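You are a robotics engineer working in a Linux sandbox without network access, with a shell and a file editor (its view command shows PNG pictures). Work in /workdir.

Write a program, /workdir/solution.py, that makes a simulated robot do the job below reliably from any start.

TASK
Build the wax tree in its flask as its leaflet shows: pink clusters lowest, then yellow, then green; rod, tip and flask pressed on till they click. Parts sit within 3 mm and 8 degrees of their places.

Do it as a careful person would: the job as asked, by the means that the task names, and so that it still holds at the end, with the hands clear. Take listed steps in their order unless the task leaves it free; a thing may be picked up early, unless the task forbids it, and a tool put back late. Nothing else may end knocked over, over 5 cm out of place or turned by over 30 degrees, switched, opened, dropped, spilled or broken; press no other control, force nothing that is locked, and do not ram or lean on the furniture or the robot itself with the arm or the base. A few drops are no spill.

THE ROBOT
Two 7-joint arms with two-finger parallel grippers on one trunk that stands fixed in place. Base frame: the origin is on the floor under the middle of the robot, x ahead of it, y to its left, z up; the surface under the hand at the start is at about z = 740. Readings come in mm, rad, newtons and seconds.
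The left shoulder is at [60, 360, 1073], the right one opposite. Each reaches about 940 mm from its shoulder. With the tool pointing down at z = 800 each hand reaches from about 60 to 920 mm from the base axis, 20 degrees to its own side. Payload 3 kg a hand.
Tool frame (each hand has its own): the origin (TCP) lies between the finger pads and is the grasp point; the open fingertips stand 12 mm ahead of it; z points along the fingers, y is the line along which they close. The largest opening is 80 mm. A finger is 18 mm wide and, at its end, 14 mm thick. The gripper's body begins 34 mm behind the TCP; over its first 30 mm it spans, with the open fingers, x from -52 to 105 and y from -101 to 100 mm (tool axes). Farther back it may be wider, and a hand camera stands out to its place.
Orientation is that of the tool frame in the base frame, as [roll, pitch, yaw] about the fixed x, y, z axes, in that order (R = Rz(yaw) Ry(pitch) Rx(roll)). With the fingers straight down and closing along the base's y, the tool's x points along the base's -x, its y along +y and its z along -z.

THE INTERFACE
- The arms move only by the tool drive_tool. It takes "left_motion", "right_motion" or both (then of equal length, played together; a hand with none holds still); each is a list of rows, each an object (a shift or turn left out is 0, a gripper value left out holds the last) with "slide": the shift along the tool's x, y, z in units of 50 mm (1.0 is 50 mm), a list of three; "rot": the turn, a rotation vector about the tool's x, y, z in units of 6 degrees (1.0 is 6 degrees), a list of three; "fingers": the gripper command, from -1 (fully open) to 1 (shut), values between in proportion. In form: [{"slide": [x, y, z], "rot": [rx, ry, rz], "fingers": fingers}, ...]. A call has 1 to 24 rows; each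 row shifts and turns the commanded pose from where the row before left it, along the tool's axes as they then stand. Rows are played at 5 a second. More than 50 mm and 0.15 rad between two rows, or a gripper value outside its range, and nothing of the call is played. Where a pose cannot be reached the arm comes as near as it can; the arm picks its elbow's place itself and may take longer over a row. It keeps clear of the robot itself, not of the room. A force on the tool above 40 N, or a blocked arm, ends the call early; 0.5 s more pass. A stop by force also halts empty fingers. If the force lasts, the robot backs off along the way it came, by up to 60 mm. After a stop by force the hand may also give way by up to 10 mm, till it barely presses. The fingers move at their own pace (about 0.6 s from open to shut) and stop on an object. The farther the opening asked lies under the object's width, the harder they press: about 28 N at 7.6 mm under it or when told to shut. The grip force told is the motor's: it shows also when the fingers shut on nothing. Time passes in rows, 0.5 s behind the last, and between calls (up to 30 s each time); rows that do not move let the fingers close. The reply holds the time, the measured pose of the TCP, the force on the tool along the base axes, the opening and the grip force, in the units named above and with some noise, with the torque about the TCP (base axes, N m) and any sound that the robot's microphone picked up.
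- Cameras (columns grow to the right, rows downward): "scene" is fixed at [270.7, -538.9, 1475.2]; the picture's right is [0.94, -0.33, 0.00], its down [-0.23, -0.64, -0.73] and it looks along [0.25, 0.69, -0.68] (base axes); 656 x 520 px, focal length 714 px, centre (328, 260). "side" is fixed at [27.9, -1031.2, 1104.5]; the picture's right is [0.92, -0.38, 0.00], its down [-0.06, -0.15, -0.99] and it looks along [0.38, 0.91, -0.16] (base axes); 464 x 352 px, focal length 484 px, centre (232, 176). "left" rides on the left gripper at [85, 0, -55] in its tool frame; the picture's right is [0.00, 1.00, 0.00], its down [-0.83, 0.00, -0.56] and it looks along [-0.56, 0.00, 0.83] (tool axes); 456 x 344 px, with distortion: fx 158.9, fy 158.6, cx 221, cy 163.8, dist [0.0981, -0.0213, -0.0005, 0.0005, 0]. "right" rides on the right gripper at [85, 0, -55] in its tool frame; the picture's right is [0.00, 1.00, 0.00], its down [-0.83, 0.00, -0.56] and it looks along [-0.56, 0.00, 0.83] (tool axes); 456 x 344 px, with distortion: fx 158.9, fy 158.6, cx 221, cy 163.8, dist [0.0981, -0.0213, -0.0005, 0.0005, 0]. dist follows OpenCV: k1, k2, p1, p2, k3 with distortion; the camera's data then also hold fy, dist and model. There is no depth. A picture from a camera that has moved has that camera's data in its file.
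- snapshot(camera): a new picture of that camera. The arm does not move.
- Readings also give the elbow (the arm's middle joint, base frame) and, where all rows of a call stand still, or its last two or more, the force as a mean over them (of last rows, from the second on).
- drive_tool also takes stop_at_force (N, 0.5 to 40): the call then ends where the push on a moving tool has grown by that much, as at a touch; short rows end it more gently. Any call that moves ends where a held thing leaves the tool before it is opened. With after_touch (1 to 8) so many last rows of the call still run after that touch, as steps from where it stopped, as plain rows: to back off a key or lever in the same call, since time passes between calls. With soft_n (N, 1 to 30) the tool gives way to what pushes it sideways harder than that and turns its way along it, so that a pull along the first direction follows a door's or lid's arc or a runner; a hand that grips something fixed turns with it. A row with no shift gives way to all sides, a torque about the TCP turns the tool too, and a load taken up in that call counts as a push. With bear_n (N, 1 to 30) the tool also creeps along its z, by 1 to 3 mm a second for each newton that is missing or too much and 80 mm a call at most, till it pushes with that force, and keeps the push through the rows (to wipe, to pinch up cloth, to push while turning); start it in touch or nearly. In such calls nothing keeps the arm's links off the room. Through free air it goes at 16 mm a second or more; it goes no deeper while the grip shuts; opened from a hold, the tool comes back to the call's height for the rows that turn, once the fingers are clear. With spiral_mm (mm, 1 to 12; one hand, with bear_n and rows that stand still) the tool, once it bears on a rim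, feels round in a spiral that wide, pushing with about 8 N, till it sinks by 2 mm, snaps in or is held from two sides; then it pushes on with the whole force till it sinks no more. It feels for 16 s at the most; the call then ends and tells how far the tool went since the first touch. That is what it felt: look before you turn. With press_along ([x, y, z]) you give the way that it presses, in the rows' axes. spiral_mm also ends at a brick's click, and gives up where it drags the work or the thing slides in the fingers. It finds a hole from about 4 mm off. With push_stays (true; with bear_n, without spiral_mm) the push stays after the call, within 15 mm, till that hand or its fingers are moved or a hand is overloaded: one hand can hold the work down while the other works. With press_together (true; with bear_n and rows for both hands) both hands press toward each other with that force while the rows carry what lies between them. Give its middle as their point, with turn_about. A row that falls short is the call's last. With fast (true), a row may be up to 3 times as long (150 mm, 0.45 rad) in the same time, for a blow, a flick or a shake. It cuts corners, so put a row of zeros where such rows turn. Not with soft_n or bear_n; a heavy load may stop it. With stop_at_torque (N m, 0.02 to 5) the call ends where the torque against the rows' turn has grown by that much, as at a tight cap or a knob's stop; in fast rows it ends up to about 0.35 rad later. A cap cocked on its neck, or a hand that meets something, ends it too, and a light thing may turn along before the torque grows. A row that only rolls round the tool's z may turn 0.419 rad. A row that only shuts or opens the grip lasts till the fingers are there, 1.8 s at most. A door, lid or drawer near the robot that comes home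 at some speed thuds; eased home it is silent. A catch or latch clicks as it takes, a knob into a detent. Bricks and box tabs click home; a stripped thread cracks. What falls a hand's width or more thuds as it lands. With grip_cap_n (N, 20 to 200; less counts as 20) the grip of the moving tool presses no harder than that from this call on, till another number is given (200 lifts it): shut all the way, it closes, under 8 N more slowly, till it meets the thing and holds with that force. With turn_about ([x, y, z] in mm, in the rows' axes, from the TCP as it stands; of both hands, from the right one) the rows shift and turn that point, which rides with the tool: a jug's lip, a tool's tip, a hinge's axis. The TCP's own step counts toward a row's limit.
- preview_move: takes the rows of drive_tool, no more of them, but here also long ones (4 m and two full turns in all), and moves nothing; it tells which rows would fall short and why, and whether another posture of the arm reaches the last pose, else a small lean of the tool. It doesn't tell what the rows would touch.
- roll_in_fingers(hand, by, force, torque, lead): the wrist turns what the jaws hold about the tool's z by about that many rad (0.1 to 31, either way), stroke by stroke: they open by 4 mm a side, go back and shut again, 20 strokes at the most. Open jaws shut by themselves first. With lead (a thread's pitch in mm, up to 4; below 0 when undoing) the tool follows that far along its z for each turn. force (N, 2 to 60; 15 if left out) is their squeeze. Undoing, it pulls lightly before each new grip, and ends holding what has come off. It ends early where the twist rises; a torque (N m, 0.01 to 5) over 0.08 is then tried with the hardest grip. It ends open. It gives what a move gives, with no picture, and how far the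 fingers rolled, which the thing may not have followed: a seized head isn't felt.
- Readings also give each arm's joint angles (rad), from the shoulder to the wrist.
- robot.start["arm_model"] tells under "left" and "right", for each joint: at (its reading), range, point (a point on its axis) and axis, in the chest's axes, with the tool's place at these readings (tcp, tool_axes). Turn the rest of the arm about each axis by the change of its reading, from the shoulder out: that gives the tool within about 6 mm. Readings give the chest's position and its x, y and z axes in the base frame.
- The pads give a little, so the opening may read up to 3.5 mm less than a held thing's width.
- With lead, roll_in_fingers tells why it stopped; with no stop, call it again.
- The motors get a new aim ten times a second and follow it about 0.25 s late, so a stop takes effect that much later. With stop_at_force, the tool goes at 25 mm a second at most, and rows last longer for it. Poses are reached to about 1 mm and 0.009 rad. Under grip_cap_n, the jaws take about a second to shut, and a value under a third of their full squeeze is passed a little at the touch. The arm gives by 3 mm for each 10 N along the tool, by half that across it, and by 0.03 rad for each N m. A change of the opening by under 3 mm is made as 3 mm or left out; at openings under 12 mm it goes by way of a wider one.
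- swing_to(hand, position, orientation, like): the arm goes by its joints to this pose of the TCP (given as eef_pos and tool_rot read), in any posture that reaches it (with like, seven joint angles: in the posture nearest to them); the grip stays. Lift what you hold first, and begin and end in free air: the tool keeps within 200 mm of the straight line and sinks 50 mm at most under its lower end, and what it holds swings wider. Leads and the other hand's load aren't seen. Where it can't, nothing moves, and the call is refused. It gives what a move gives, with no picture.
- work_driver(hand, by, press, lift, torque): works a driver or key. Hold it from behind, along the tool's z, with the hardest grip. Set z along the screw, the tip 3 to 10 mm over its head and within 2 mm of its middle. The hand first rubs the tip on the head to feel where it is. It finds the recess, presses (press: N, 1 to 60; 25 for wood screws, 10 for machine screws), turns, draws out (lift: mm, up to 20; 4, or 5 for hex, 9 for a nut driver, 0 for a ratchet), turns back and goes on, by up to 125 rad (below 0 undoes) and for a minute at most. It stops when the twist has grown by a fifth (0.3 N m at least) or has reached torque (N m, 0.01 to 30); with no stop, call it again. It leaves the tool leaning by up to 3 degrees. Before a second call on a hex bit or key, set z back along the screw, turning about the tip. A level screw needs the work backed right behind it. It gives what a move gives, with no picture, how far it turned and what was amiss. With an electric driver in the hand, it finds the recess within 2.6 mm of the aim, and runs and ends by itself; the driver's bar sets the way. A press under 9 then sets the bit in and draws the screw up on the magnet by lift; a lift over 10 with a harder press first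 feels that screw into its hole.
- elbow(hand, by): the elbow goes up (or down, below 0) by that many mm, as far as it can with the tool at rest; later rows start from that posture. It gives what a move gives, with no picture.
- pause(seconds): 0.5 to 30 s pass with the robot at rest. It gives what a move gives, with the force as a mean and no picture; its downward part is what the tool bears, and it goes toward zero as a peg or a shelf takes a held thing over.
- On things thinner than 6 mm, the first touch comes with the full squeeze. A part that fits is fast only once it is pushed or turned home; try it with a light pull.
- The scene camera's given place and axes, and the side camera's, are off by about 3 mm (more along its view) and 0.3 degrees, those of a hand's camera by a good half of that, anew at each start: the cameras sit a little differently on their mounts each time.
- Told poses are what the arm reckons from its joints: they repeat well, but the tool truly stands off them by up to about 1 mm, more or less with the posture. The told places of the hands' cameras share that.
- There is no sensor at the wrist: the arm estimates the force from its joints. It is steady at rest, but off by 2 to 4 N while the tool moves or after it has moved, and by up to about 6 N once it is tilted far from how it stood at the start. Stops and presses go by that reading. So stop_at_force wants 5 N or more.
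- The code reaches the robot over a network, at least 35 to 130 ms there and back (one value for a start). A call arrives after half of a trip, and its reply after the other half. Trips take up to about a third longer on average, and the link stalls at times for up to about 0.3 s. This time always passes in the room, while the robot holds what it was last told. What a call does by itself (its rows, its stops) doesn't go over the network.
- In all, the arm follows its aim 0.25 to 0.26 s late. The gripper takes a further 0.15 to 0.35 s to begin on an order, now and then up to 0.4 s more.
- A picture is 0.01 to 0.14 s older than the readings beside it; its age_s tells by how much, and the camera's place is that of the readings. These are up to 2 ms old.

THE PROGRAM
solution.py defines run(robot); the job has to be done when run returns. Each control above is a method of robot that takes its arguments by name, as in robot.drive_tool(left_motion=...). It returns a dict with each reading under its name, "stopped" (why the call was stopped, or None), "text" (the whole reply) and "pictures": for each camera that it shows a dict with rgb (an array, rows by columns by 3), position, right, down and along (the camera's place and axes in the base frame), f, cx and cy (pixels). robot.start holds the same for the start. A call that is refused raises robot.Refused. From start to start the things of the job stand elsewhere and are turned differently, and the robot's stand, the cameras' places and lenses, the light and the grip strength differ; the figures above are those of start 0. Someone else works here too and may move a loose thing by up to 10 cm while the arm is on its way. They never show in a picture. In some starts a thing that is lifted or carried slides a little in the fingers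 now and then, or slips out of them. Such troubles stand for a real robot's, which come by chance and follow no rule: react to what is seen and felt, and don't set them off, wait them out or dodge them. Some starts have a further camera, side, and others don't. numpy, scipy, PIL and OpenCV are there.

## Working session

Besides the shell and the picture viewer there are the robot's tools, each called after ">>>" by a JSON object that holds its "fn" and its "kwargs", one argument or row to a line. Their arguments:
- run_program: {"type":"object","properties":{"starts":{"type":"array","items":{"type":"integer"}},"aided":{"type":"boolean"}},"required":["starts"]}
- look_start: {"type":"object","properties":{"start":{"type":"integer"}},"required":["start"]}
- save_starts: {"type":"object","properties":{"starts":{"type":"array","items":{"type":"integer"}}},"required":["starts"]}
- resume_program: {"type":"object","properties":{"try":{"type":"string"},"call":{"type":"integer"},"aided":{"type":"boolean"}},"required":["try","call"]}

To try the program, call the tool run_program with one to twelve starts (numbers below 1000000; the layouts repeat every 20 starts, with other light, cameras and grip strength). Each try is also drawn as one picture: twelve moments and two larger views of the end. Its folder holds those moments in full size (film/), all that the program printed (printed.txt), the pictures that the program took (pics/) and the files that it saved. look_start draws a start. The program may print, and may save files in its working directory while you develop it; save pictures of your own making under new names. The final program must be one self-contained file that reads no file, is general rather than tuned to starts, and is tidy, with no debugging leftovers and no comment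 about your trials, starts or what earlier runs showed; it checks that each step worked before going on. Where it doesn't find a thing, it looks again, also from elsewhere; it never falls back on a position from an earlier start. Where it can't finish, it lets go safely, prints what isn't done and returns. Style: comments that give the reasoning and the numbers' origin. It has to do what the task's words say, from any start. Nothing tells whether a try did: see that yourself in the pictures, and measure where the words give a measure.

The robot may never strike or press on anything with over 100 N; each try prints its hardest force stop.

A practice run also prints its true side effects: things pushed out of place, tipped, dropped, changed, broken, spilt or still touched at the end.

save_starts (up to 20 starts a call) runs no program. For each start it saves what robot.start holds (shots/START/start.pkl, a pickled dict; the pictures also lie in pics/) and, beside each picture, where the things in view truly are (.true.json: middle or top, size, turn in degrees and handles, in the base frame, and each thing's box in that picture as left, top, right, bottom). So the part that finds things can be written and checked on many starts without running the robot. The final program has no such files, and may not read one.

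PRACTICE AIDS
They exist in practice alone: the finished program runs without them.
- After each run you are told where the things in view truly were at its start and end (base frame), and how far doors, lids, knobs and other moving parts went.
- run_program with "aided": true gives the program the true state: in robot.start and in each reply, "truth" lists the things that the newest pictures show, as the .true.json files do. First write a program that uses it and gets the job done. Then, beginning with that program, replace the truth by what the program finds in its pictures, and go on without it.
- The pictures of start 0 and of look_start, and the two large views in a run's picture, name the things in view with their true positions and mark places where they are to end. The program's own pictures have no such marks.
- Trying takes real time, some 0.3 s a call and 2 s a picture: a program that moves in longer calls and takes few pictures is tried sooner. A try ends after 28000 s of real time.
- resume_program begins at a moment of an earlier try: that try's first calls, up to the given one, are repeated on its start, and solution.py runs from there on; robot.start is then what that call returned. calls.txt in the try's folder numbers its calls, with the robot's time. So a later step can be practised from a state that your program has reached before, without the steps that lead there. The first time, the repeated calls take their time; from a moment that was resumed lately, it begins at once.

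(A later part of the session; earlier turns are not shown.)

```bash
cd /workdir && cat src/e_arm.py src/f_plan.py
```

```text
# ------------------------------------------------------------------------------------------- arm
class Retry(Exception):
    """Something is not as it was thought to be: look round again and begin the step anew."""


class Arm:
    """One arm: its kinematics, its moves, its jaws and what they hold."""

    def __init__(self, robot, side):
        self.robot, self.side = robot, side
        model = robot.start['arm_model'][side]
        chest = pose(robot.start['chest position'], np.transpose(robot.start['chest axes']))
        self.zero, self.limits = np.array(model['at']), np.array(model['range'])
        self.axes = np.array(model['axis']) @ chest[:3, :3].T
        self.axes /= np.linalg.norm(self.axes, axis=1, keepdims=True)
        self.pivots = place(chest, np.array(model['point']))
        self.zero_tool = chest @ pose(model['tcp'], Rotation.from_matrix(
            np.transpose(model['tool_axes'])).as_matrix())
        self.mount = np.zeros(6)    # the camera's offset, see calibrate()
        self.wall = np.inf          # y of the wall on the left
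        self.load = {}              # held part -> its frame in the tool's axes
        self.clicked = False
        self.taken = None           # the tool's pose and the opening when the load was taken
        self.read(robot.start)

    def links(self, joints):
        """How each link has moved from where the arm's model has it."""
        frames, frame = [], np.eye(4)
        for axes, pivot in zip(turn(self.axes * (joints - self.zero)[:, None]), self.pivots):
            frame = frame @ pose(pivot - axes @ pivot, axes)
            frames.append(frame)
        return frames

    def tool_at(self, joints):
        return self.links(joints)[-1] @ self.zero_tool

    def forearm(self, joints):
        """Middles of balls of 55 that hold the forearm's ends, both of which bulge to its left."""
        links = self.links(joints)
        return np.vstack([place(links[3], self.pivots[3] + np.outer([0, 85], self.axes[3])),
                          place(links[4], self.pivots[5] + np.outer([0, 80], self.axes[5]))])

    def slack(self, joints):
        """How far the nearest joint is from the end of its useful range.
        The arm is stretched at an elbow of 0.47; with the forearm rolled far it moves badly."""
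        return min(*(joints - self.limits[:, 0] - 0.05), *(self.limits[:, 1] - joints - 0.05),
                   joints[3] - 0.52, 1.56 - abs(joints[4]))

    def reach(self, tool, joints, fixed=None):
        """Moves all joints but the fixed one as little as may be till the tool has that pose.
        Returns them, or None where the pose is out of reach."""
        joints = joints.copy()
        for _ in range(40):
            links = np.array(self.links(joints))
            now = links[-1] @ self.zero_tool
            error = np.append((tool - now)[:3, 3] / 300, turn_of(tool[:3, :3] @ now[:3, :3].T))
            if np.abs(error).max() < 3e-4:
                return joints if self.slack(joints) > 0 else None
            axes = np.einsum('ijk,ik->ij', links[:, :3, :3], self.axes)
            levers = now[:3, 3] - np.einsum('ijk,ik->ij', links[:, :3, :3], self.pivots) - links[:, :3, 3]
            slopes = np.hstack([np.cross(axes, levers) / 300, axes]) * (np.arange(7) != fixed)[:, None]
            step = np.linalg.solve(slopes @ slopes.T + 1e-3 * np.eye(7), slopes @ error)
            joints += step / max(1, np.abs(step).max() / 0.4)
        return None

    def solve(self, tool):
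        """Joint angles for the tool's pose with the elbow straight up, or None if out of reach."""
        offset = tool[:3, 3] - self.pivots[0]
        bearing = np.arctan2(offset[1], offset[0])
        middle = self.limits[6].mean()
        roll = wrap(np.arctan2(-tool[0, 1], tool[1, 1]) - bearing - middle) + middle
        joints = self.reach(tool, np.array([-bearing, 0.4, 0, 1.9, 0, 0.9, roll]), fixed=2)
        lack = 0 if joints is None else self.forearm(joints)[:, 1].max() + 80 - self.wall
        if lack > 0:
            # Near the wall the elbow swings inward, which turns the bulge back by 110 mm a rad.
            swung = joints + np.array([1.0, 0.2, -1.0, 0, 0, 0, -min(lack / 110, 0.6)])
            swung = self.reach(tool, swung, fixed=6)
            joints = joints if swung is None else swung
        return joints

    def read(self, reply):
        axes = Rotation.from_euler('xyz', reply[self.side + '_tool_rot']).as_matrix()
        self.tool = pose(reply[self.side + '_eef_pos'], axes)
        self.joints = np.array(reply[self.side + '_joint angles'])
        self.opening = reply[self.side + '_gripper_width']
        self.squeeze = reply[self.side + '_grip_force']
        self.clicked |= any(line.startswith('heard') and ('snap' in line or 'click' in line)
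                            for line in reply['text'].splitlines())
        for part, hold in self.load.items():
            part.frame = self.tool @ hold
        return reply['stopped']

    def carrying(self, frame, height=0.0):
        """The tool's pose that has the held part at that frame, or that much over it."""
        hold, = self.load.values()
        return shifted(frame @ np.linalg.inv(hold), height * UP)

    def drive(self, rows, **options):
        """Plays the rows; returns why they were stopped, or None."""
        for first in range(0, len(rows), 24):
            motion = {self.side + '_motion': rows[first:first + 24]}
            stopped = self.read(self.robot.drive_tool(**motion, **options))
            if stopped:
                return stopped
        return None

    def slide(self, target, pace=20.0, **options):
        """Goes straight to the pose, `pace` mm a row, and comes to rest there.

        The rows are reckoned from the measured pose, so a second slide takes out what the first
        one left. Returns why the move was stopped, or None.
        """
        shift, axes = (target - self.tool)[:3, 3], self.tool[:3, :3]
        swing = turn_of(axes.T @ target[:3, :3])
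        count = int(np.ceil(max(np.linalg.norm(shift) / pace, np.linalg.norm(swing) / 0.1, 1)))
        rows = [{'slide': ((axes @ turn(swing * i / count)).T @ shift / count / 50).tolist(),
                 'rot': (swing / count / deg(6)).tolist()} for i in range(count)]
        return self.drive(rows + [{}], **options)

    def go(self, target, pace=20.0, within=3.0, **options):
        """A slide that has to end within that many mm of the pose."""
        for _ in range(4):
            stopped = self.slide(target, pace, **options)
            if stopped:
                raise Retry(stopped)
            miss = distance(target, self.tool)
            if max(miss, 60 * angle_between(target, self.tool)) < within:
                return
        if miss > within + 1.5:
            raise Retry(f'the {self.side} hand stays {miss:.0f} mm short of its aim')

    def swing(self, joints):
        """Goes by the joints, which unlike rows leaves the elbow where it was planned."""
        target = self.tool_at(joints)
        try:
            stopped = self.read(self.robot.swing_to(
                hand=self.side, position=target[:3, 3].tolist(), like=joints.tolist(),
                orientation=Rotation.from_matrix(target[:3, :3]).as_euler('xyz').tolist()))
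        except self.robot.Refused:
            stopped = None
            for between in np.linspace(self.joints, joints, 5)[1:]:
                stopped = stopped or self.slide(self.tool_at(between), 30)
        if stopped:
            raise Retry(stopped)

    def push_home(self):
        """Presses down ever harder till there is a click. Returns whether there was one.

        Push fits take 5 to 25 N, and the arm's estimate of its force is off by up to 6 N.
        """
        down = (-UP @ self.tool[:3, :3]).tolist()
        for force in (12, 18, 24, 30):
            if not self.clicked:
                self.drive([{}] * 6, bear_n=force, press_along=down)
        if not self.clicked:
            self.slide(shifted(self.tool, -14 * UP), 1, stop_at_force=36)
        return self.clicked

    def jaws(self, opening):
        row = {'fingers': float(np.clip(1 - opening / 40, -1, 1))}
        if self.drive([row]):       # a stop may have halted the fingers
            self.drive([row])

    def clamp(self, width, soft):
        """Grips with the full force, or a soft thing by 8 mm. Returns whether the jaws met it."""
        self.jaws(width - 8 if soft else 0)
        return self.squeeze > 5 and max(width - (7 if soft else 4), 2) < self.opening < width + 2

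    def pinch(self, width):
        """Grips wax with 1 to 4 N. Returns whether the jaws met it.

        Wax cracks under the 20 N that come once the opening asked is 1 mm under its width. The
        jaws' least step is 3 mm, though, and is made for an order of 2: so from 2 mm over the
        width an order for just the width takes them in by that 1 mm without asking for it.
        """
        for attempt in range(4):
            self.jaws(width + 2.0 - 0.4 * attempt)
            if self.squeeze < 1.0:
                self.jaws(max(self.opening - 2.2, width - 0.7 - 0.3 * attempt))
            if self.squeeze >= 0.7:
                return True
            self.jaws(width + 6)
        return False


# -------------------------------------------------------------------------------------- planning
# Where the jaws meet a cluster: its length as they read it, and the turns from its long axis at
# which they close on the tips of its patterns just as they do along that axis.
SPANS = {'pink': (46.2, (0, -32, 32)), 'yellow': (45.0, (0, -24, 24)),
         'green': (46.8, (0, -18, 18, -36, 36))}
HUB_WIDTH = 16.55
YAWS = deg(np.arange(0, 360, 15))


class Grip(NamedTuple):
    """A way to take a part. One that is not good only serves to put the part down elsewhere."""
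    cost: float
    frame: np.ndarray       # the part's frame, or one that is the same by the part's symmetry
    hold: np.ndarray        # that frame in the tool's axes
    width: float
    opening: float
    good: bool

    def tool(self):
        return self.frame @ np.linalg.inv(self.hold)

    def arc(self):
        """For a flask taken by its end: the tool's poses as it tilts the flask up on its foot.
        The table bears the foot all the way; in the air the flask would droop in the pads."""
        axis = self.frame[:3, 2]
        if not self.good or abs(axis[2]) > 0.5 or self.width != 2 * FLASK_RADIUS:
            return []
        edge = self.frame[:3, 3] - FLASK_RADIUS * UP
        return [pose(edge + UP * min(1, angle), turn(np.cross(axis, UP) * angle)) @ shifted(self.tool(), -edge)
                for angle in deg(np.arange(15, 91, 15))]


def grips(part):
    """All ways to take the part where it is."""
    kind = part.kind

    def grip(cost, frame, height, at, yaw, pitch, width, good=False):
        """The tool, turned so in that frame, with its point `at` on the part's axis."""
        axes, good = hand_axes(yaw, deg(pitch)), good or pitch == 0
        hold = np.linalg.inv(pose(height * UP - axes @ at, axes))
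        opening = min(width + (9 if kind in CLUSTERS else 20), 80)
        return Grip(cost + abs(pitch) / 5 + 20 * (not good), frame, hold, width, opening, good)

    if kind in CLUSTERS:
        length, turns = SPANS[kind]
        for yaw in (0, np.pi):
            for off, pitch in itertools.product(turns, (0, 8, -8, 15, -15)):
                height = 2 + abs(pitch) / 10        # the fingertips stay 2 off the table
                yield grip(abs(off) / 10, part.frame, height, (0, 0, 12), yaw + deg(90 + off), pitch, length)
            if kind != 'green':     # the green hooks would wedge on an upright pad
                yield grip(6, part.frame, 2, (0, 0, 12), yaw, 0, HUB_WIDTH)
            for off, pitch in itertools.product((0, 12, -12), (22, 30, 38)):
                # Only the pads' corners go down between the fans, 4 deep on the hub.
                yield grip(abs(off) / 3, part.frame, 7, (-4, 0, 12), yaw + deg(off), pitch, HUB_WIDTH)
    elif kind == 'flask' and part.lies():
        for end, roll in itertools.product((part.frame[:3, 2], -part.frame[:3, 2]), (0, 12, -12, 22, -22)):
            axes = np.stack([-UP, np.cross(end, -UP), end], 1) @ turn(deg(roll) * UP)
            frame = pose(part.middle() - end * FLASK_LENGTH / 2, axes)
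            # Leaning out over one end, the hand can stand the flask up by leaning the other way.
            for pitch in (-45, -55, -65):
                yield grip(abs(roll) / 3, frame, FLASK_LENGTH - 13, (0, 0, 2), 0, pitch, 60, True)
            for pitch, height in itertools.product((-76, -90), (63, 83, 43)):
                yield grip(abs(roll) / 3 + abs(height - 63) / 4, frame, height, (0, 0, 6), 0, pitch, 60)
    elif kind == 'flask':
        # Closing across the last grip, whose jaws have centred the flask the other way.
        for yaw in YAWS:
            yield grip(8 * abs(np.cos(yaw)), part.frame, 110, (0, 0, 0), yaw, 0, 60)
    elif part.lies():
        # A rod that has fallen goes into the base with the hand level and the camera on top.
        for height in (84, 70, 56):
            yield grip((84 - height) / 4, part.frame, height, (0, 0, 8), np.pi, 90, 10, True)
            yield grip(abs(height - 56) / 4, part.frame, height, (0, 0, 8), 0, -90, 10)
    else:
        # The rod is taken as deep as the palm allows, and the soft sleeve by its wall.
        height, at, width, pitches = {
            'rod': (84, (0, 0, 0), 10, (0,)), 'tip': (3, (0, 0, 12), 16.6, (0, 15, 30, -15)),
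            'base': (5, (0, 0, 12), 73, (0, 15)), 'sleeve': (27, (0, 30, 0), 5, (0, 15, -15))}[kind]
        for yaw, pitch in itertools.product(YAWS, pitches):
            yield grip(0, part.frame, height, at, yaw, pitch, width)


def twist_tools(middle, yaw, pitches):
    """Poses for pinching a cluster on the rod by its length."""
    return [pose(middle, hand_axes(yaw + side, deg(pitch))) @ pose([0, 0, -7])
            for side in (np.pi / 2, -np.pi / 2) for pitch in pitches]


def hand_pieces(opening, load):
    """(piece in the tool's axes, room that it needs) for the hand and what it holds."""
    near = finger_shape(opening) + [place(hold, np.vstack(part.shape)) for part, hold in load.items()]
    return [(piece, 2.5) for piece in near] + [(piece, 7.0) for piece in BODY]


def wall_gap(arm, joints, tool, pieces, room):
    """Room to spare toward the wall and the leaflet, for the hand and the forearm."""
    normals, offsets = room.walls[:, :3].T, room.walls[:, 3]
    corners = place(tool, np.vstack([piece for piece, _ in pieces]))
    return min((corners @ normals + offsets).min() - 7,
               (arm.forearm(joints) @ normals + offsets).min() - 55 - 7)


def things_gap(tool, pieces, tops):
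    """Room to spare toward the table and toward the points `tops`, from there upward."""
    gap = place(tool, np.vstack(BODY))[:, 2].min() - TABLE - 7
    for piece, margin in pieces:
        corners = place(tool, piece)
        near = tops[np.all((tops > corners.min(0) - 25), axis=1)
                    & np.all(tops[:, :2] < corners[:, :2].max(0) + 25, axis=1)]
        if gap >= 0 and len(near):
            faces = ConvexHull(np.vstack([corners, corners + 400 * UP])).equations
            gap = min(gap, (near @ faces[:, :3].T + faces[:, 3]).max(1).min() - margin)
    return gap


def clearance(arm, tool, opening, load, room, tops, then=()):
    """Room to spare, in mm, for the hand to come straight down to the pose; below 0 it can't.

    tops: points on all that it must not touch. then: poses that it has to pass next.
    """
    pieces, gap, joints = hand_pieces(opening, load), np.inf, None
    way = [shifted(tool, height * UP) for height in np.linspace(max(TABLE + 190 - tool[2, 3], 80), 0, 4)]
    if len(then):
        way += [*then, shifted(then[-1], 60 * UP), shifted(then[-1], 120 * UP)]
    for step in way:
        joints = arm.solve(step) if joints is None else arm.reach(step, joints)
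        if joints is None or arm.slack(joints) < 0.07:     # a closer look may still turn the aim
            return -np.inf
        gap = min(gap, wall_gap(arm, joints, step, pieces, room))
    for step in (tool, *then):
        gap = min(gap, things_gap(step, pieces, tops)) if gap >= 0 else gap
    return gap


def grip_gap(arm, grip, room, tops):
    """The clearance of a grip, and of the place where it stands a flask up."""
    arc = grip.arc()
    if arc:
        foot = (arc[-1] @ grip.hold)[:3, 3]
        if not room.inside(foot, 50) or np.linalg.norm((tops - foot)[:, :2], axis=1).min() < 45:
            return -1
    return clearance(arm, grip.tool(), grip.opening, {}, room, tops, arc)


def cheapest(options, gap_of):
    """Of (cost, option) pairs the one that is cheapest once tight room counts; None if none fits."""
    best, least = None, np.inf
    for cost, option in sorted(options, key=lambda pair: pair[0]):
        if cost >= least:
            break
        gap = gap_of(*option)
        cost += max(0, 10 - gap)
        if gap >= 0 and cost < least:
            best, least = option, cost
    return best
```

```bash
cd /workdir && cat src/g_bench.py
```

```text
# ----------------------------------------------------------------------------------------- bench
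KIT = {'rod': 1, 'base': 1, 'sleeve': 1, 'flask': 1, 'pink': 2, 'tip': 1, 'yellow': 2, 'green': 4}
PARKED = {'left': pose([330, 330, 1120], DOWN), 'right': pose([300, -480, 1120], DOWN)}
MIDDLE = {'left': pose([450, 150, 1080], DOWN), 'right': pose([450, -200, 1080], DOWN)}
# Two rows of views, from over the leaflet's top (1005) and no nearer the wall than the shoulder.
SURVEY = ([pose([420, y, 1045], hand_axes(0, deg(20))) for y in (340, 120, -100)]
          + [pose([620, y, 1035], hand_axes(0, deg(10))) for y in (-80, 130, 340)])
TOUCH = 8.0     # N: the least force stop that the arm's own estimate doesn't set off


def turned(position, yaws=YAWS):
    return [pose(position, turn(yaw * UP)) for yaw in yaws]


def outward(tool):
    """A cost for a camera that looks toward the robot, where the green floor is behind all."""
    return 25 * max(tool[0, 0], 0)


class Bench:
    """The two arms and what they know of the table: looking, moving about, taking and leaving."""

    def __init__(self, robot):
        self.robot = robot
        self.left, self.right = Arm(robot, 'left'), Arm(robot, 'right')
        self.room, self.parts, self.just_surveyed = None, [], False
        self.offsets = itertools.cycle([[0, 0, 0], [-100, -150, 0], [100, 150, 0], [100, -150, 0], [-100, 150, 0]])

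    def of(self, kind=None, state=None):
        return [part for part in self.parts if kind in (None, part.kind) and state in (None, part.state)]

    def tops(self, without=()):
        """Points on everything that stands on the table."""
        return np.vstack([self.room.things] + [part.corners() for part in self.parts
                                               if part not in without and part.state != 'held'])

    # -- moving about

    def lowest(self, arm, tool):
        pieces = hand_pieces(80, arm.load)
        return place(tool, np.vstack([piece for piece, _ in pieces]))[:, 2].min()

    def ceiling(self, arm):
        """The height above which all is free where that arm works, save the leaflet and the wall."""
        if not self.parts:
            return TABLE + 200
        tops = self.tops()
        if arm is self.left:
            tops = tops[tops[:, 1] > self.room.left - KIT_WIDTH]
        return tops[:, 2].max(initial=TABLE + FLASK_LENGTH) + 10

    def hover(self, arm, tool):
        """The pose straight over this one at which hand and load clear everything."""
        return shifted(tool, max(0, self.ceiling(arm) + 20 - self.lowest(arm, tool)) * UP)

    def rise(self, arm):
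        target = self.hover(arm, arm.tool)
        if target[2, 3] > arm.tool[2, 3] + 3:
            arm.go(target, 30, within=8)

    def way_is_free(self, arm, postures):
        pieces, ceiling = hand_pieces(80, arm.load), self.ceiling(arm)
        for start, end in zip(postures, postures[1:]):
            for joints in np.linspace(start, end, 16)[1:-1]:
                tool = arm.tool_at(joints)
                if self.lowest(arm, tool) < ceiling or (
                        self.room and wall_gap(arm, joints, tool, pieces, self.room) < 0):
                    return False
        return True

    def travel(self, arm, tool):
        """Goes up, across, and to rest over the pose. The other arm is put out of the way first."""
        other = self.right if arm is self.left else self.left
        if distance(other.tool, PARKED[other.side]) > 50 and tool is not PARKED[arm.side]:
            self.travel(other, PARKED[other.side])
        self.rise(arm)
        target = self.hover(arm, tool)
        goal = arm.solve(target)
        if goal is None:
            raise Retry(f'the {arm.side} hand cannot get over its aim')
        way = [goal]
        if not self.way_is_free(arm, [arm.joints, goal]):       # turn the hand in mid-air instead
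            middle = arm.solve(MIDDLE[arm.side])[:6]
            way = [np.append(middle, arm.joints[6]), np.append(middle, goal[6]), goal]
        for joints in way:
            arm.swing(joints)
        arm.go(target)

    def best_pose(self, arm, tools, tops, opening=80):
        """Of these poses for the empty hand, the nearest that has room; None if none has."""
        best = cheapest([(3 * angle_between(arm.tool, tool) + outward(tool), (tool,)) for tool in tools],
                        lambda tool: clearance(arm, tool, opening, {}, self.room, tops))
        return best and best[0]

    # -- looking

    def look(self, arm):
        picture = self.robot.snapshot(camera=arm.side)['pictures'][arm.side]
        view = View(picture, arm.tool, arm.opening, arm.mount)
        view.scenery = self.room.scenery() if self.room else {}
        return view

    def views(self, arm, tools):
        views = []
        for tool in tools:
            self.travel(arm, tool)
            views.append(self.look(arm))
        return views

    def close_views(self, arm, offset):
        """Three views round a point near the middle of the small parts."""
        small = [part.middle() for part in self.parts if part.kind in CLUSTERS]
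        spot = np.median(small or [MIDDLE['left'][:3, 3]], axis=0) + offset
        most_left = self.room.left - 230 if arm is self.left else 100
        spot = np.clip(spot, [440, 0, TABLE], [max(self.room.foot(200) - 130, 440), most_left, TABLE])
        return self.views(arm, [pose(spot, hand_axes(yaw)) for yaw in deg([60, -30, -120])])

    def besides(self, part):
        return [other for other in self.parts if other is not part]

    def seen(self, part, view):
        """How much of the part that view can show, from 0 to 1."""
        return Window(view, part.outline(), self.besides(part), 0).seen

    def measure(self, part, views, free, reach=6.0, others=None):
        """The frame that the views give the part, which has to be about where it was thought."""
        probe = part.outline()
        overlap = fit(probe, views, others or self.besides(part), free, reach) or 0
        # Half of a rim is lost where the white leaflet is behind it.
        if overlap < (0.25 if probe.kind == 'rim' else 0.5) or distance(probe.frame, part.frame) > 2 * reach:
            raise Retry(f'the {part.kind} is not where it should be')
        return probe.frame

    def check_load(self, view, slack=3.0):
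        """The part must still sit in the left hand as it was taken, or have slid straight down.
        Against the far background its outline reads some 1 mm off, so less than 2 is let be."""
        arm, (part,) = self.left, self.left.load
        if self.seen(part, view) < 0.35:
            return
        window = Window(view, part.outline(), self.besides(part), 20)
        drop = max(np.arange(0, 36, 1.0), key=lambda drop: window.overlap(shifted(part.frame, -drop * UP)))
        slid = Part(part.kind, shifted(part.frame, -drop * UP * (drop >= 2)), part.shape)
        if distance(self.measure(slid, [view], 'xy', 4, self.besides(part)), slid.frame) > slack:
            raise Retry(f'the {part.kind} has shifted in the fingers')
        part.frame, arm.load[part] = slid.frame, np.linalg.inv(arm.tool) @ slid.frame

    def inspect(self, view):
        """Someone else may have moved a part into the hand's way: those in full view are checked."""
        for part in self.of(state='loose'):
            if np.linalg.norm(part.middle() - view.position) < 330 and self.seen(part, view) > 0.9:
                self.measure(part, [view], 'xy')

    def find_kit(self, views):
        """Finds anew all that is loose, and the base with whatever has been built on it."""
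        self.parts = [part for part in self.parts if part.state != 'loose']
        for base in self.of('base', 'built'):
            for found in find('base', 1, views, self.room, self.of(state='held')):
                if distance(found.frame, base.frame) > 8:
                    self.shift_tree((found.frame - base.frame)[:3, 3])
        for kind, count in KIT.items():
            if len(self.of(kind)) < count:
                self.parts += find(kind, count - len(self.of(kind)), views, self.room, self.parts)

    def shift_tree(self, shift):
        for part in self.of(state='built'):
            part.frame = shifted(part.frame, [shift[0], shift[1], 0])

    def survey(self):
        """Finds the kit and maps the rest; each time, the close views are taken from elsewhere."""
        for _ in range(3):
            views, first = self.views(self.left, SURVEY), self.room is None
            if first:
                self.room = Room(views)
                self.left.wall = self.room.walls[0, 3]
                for view in views:
                    view.scenery = self.room.scenery()
            self.find_kit(views)
            views += self.close_views(self.left, next(self.offsets))
            if first:
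                self.left.mount = calibrate(views, self.parts)
            self.find_kit(views)
            if len(self.parts) == sum(KIT.values()):
                break
        self.room.map_things(views, self.parts)
        self.just_surveyed = True

    # -- taking and leaving

    def choose(self, parts, without=()):
        """The best (arm, part, grip) for any of these parts, or None. The right arm only fetches."""
        tops = {part: self.tops([part, *without]) for part in parts}
        options = [(grip.cost + 40 * (arm is self.right), (arm, part, grip))
                   for arm in (self.left, self.right) for part in parts for grip in grips(part)]
        return cheapest(options, lambda arm, part, grip: grip_gap(arm, grip, self.room, tops[part]))

    def blocker(self, parts):
        """The choice of a grip on a loose part that is in the way of all grips on one of these."""
        for part in parts:
            near = sorted((other for other in self.of(state='loose') if other is not part
                           and other.kind != 'rod' and np.linalg.norm(other.middle() - part.middle()) < 200),
                          key=lambda other: np.linalg.norm(other.middle() - part.middle()))
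            for count, other in enumerate(near, 1):
                if self.choose([part], near[:count]):
                    return self.choose([other])
        return None

    def take(self, arm, part, grip):
        """Looks from the side and then from close above the grip, and shuts the jaws on the part.

        A view is sure only of what lies across it. The jaws will centre the part across the
        second view, so it is the first that decides how well the part is known in the hand.
        """
        def aim(height=0.0):
            return shifted(part.frame @ np.linalg.inv(grip.hold), height * UP)

        if not arm.mount.any():
            arm.mount = calibrate(self.close_views(arm, 0), self.parts)
        part.frame, middle = grip.frame, part.middle()
        sides = [self.hover(arm, spun(aim(), yaw, middle)) for yaw in deg([90, -90])]
        side = self.best_pose(arm, sides, self.tops()) if grip.good and not grip.arc() else None
        views = self.views(arm, [aim() if side is None else side])
        if not self.just_surveyed:
            self.inspect(views[0])
        self.just_surveyed = False
        part.frame = self.measure(part, views, free_axes(part), 8)
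        self.travel(arm, aim())
        arm.jaws(grip.opening)
        fingertips = place(aim(), np.vstack(finger_shape(grip.opening)))[:, 2].min()
        above = part.corners()[:, 2].max() + 12 - fingertips
        arm.go(aim(above), stop_at_force=TOUCH)
        views.append(self.look(arm))
        # With two sides, a free height takes up what shadows add to the outline's lower edge.
        part.frame = self.measure(part, views, free_axes(part) + 'z' * (side is not None), 3)
        part.frame[2, 3] = grip.frame[2, 3]
        arm.go(aim(above - 6), within=0.8, stop_at_force=TOUCH)
        arm.go(aim(), within=0.8, stop_at_force=TOUCH)
        if not (arm.pinch(grip.width) if part.kind in CLUSTERS else arm.clamp(grip.width, part.kind == 'base')):
            arm.jaws(grip.opening)
            raise Retry(f'the jaws missed the {part.kind}')
        hold = np.linalg.inv(arm.tool) @ part.frame
        hold[1, 3] = grip.hold[1, 3]        # the jaws have centred it
        arm.load, arm.taken, part.state = {part: hold}, (arm.tool, arm.opening), 'held'

    def stand_up(self, arm, grip):
        part, = arm.load
        for tool in grip._replace(frame=part.frame, hold=arm.load[part]).arc():
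            arm.go(tool, 12, within=4)
        arm.slide(shifted(arm.tool, -5 * UP), 2, stop_at_force=6)
        part.frame = pose([*part.frame[:2, 3], TABLE], turn(yaw_of(part.frame) * UP))
        self.release(arm, 'loose')

    def release(self, arm, state):
        """Opens just enough to come free, and goes up."""
        part, = arm.load
        arm.load, part.state = {}, state
        arm.jaws(min(arm.opening + (10 if part.kind in CLUSTERS else 18), 80))
        arm.go(shifted(arm.tool, 30 * UP), 10)
        self.rise(arm)

    def free_spots(self):
        """Places on the table in easy reach, those with the most room round them first."""
        spots = GRID[::4, ::4].reshape(-1, 3) + TABLE * UP
        spots = spots[self.room.inside(spots, 80) & (spots[:, 1] > self.room.left - KIT_WIDTH + 100)]
        room = cKDTree(self.tops()[:, :2]).query(spots[:, :2])[0]
        reach = np.linalg.norm((spots - self.left.pivots[0])[:, :2], axis=1)
        cost = (-np.minimum(room, 150) + np.maximum(abs(reach - 520) - 130, 0)
                + np.maximum(spots[:, 1] - self.room.left + 200, 0)
                + np.maximum(spots[:, 0] - self.room.foot(spots[:, 1]) + 160, 0)
                + np.linalg.norm((spots - self.left.tool[:3, 3])[:, :2], axis=1) / 20)
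        return spots[np.argsort(cost)][:150]

    def setting(self, arm, frames, without=(), allowed=lambda frame: True):
        """Of these frames for the held part, that which the hand reaches best; None if none."""
        tops = self.tops(without)

        def gap(frame):
            room = clearance(arm, arm.carrying(frame), min(arm.opening + 18, 80), arm.load, self.room, tops)
            return room if room < 0 or allowed(frame) else -1

        options = [(3 * angle_between(arm.tool, arm.carrying(frame)) + outward(arm.carrying(frame)), (frame,))
                   for frame in frames]
        best = cheapest(options, gap)
        return best and best[0]

    def put_down(self, arm, suits=lambda spot: True):
        """Puts the held part at a free spot from which the left hand can take it well.
        Returns whether there was one; if not, the part goes back to where it was taken."""
        (part, hold), = arm.load.items()
        rest = LYING[part.kind] if abs(hold[2, 2]) < 0.3 else np.eye(4)
        tops, taken = self.tops(), []

        def handy(frame):
            return any(grip_gap(self.left, grip, self.room, tops) > 6
                       for grip in grips(Part(part.kind, frame)) if grip.good and grip.cost < 12)

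        for spot in self.free_spots():
            if any(np.linalg.norm(spot - other) < 70 for other in taken) or not suits(spot):
                continue
            frame = self.setting(arm, [frame @ rest for frame in turned(spot)], allowed=handy)
            if frame is None:
                continue
            self.travel(arm, arm.carrying(frame))
            view = self.look(arm)
            ground = np.vstack([circle(radius, 0) for radius in (10, 20, 30, 40)]) + spot
            shown = view.open & (cv2.dilate(view.draw([part.corners()]), np.ones((15, 15))) == 0)
            if view.sample(shown * (1 - view.mask('table')), ground).sum() > 8:
                taken.append(spot)
                continue
            arm.go(arm.carrying(frame, 12), stop_at_force=TOUCH)
            # A gentle grip cannot feel the table; a firm one goes on till it does.
            arm.slide(arm.carrying(frame, 0.5 if part.kind in CLUSTERS else -4), 2, stop_at_force=6)
            part.frame = pose([*part.frame[:2, 3], frame[2, 3]], frame[:3, :3])
            self.release(arm, 'loose')
            return True
        self.put_back(arm)
        return False

    def put_back(self, arm):
        """Lowers the held part where it was taken, till it touches."""
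        tool, _ = arm.taken
        self.travel(arm, tool)
        arm.go(self.hover(arm, tool), within=0.8)
        arm.slide(tool, 3, stop_at_force=6)
        self.release(arm, 'loose')

    def fetch(self, kind):
        """Gets a part of that kind into the left hand, in a grip that can set it in its place."""
        if self.of(kind, 'held'):
            return self.of(kind, 'held')[0]
        for _ in range(6):
            parts = self.of(kind, 'loose')
            choice = self.choose(parts) or self.blocker(parts)
            if choice is None:
                break
            arm, part, grip = choice
            self.take(arm, part, grip)
            if grip.arc():
                self.stand_up(arm, grip)
                continue
            arm.go(shifted(arm.tool, 25 * UP), 8)
            self.rise(arm)
            if part in parts and arm is self.left and grip.good:
                return part
            self.put_down(arm)
        raise Retry(f'no {kind} lies where it can be taken')
```

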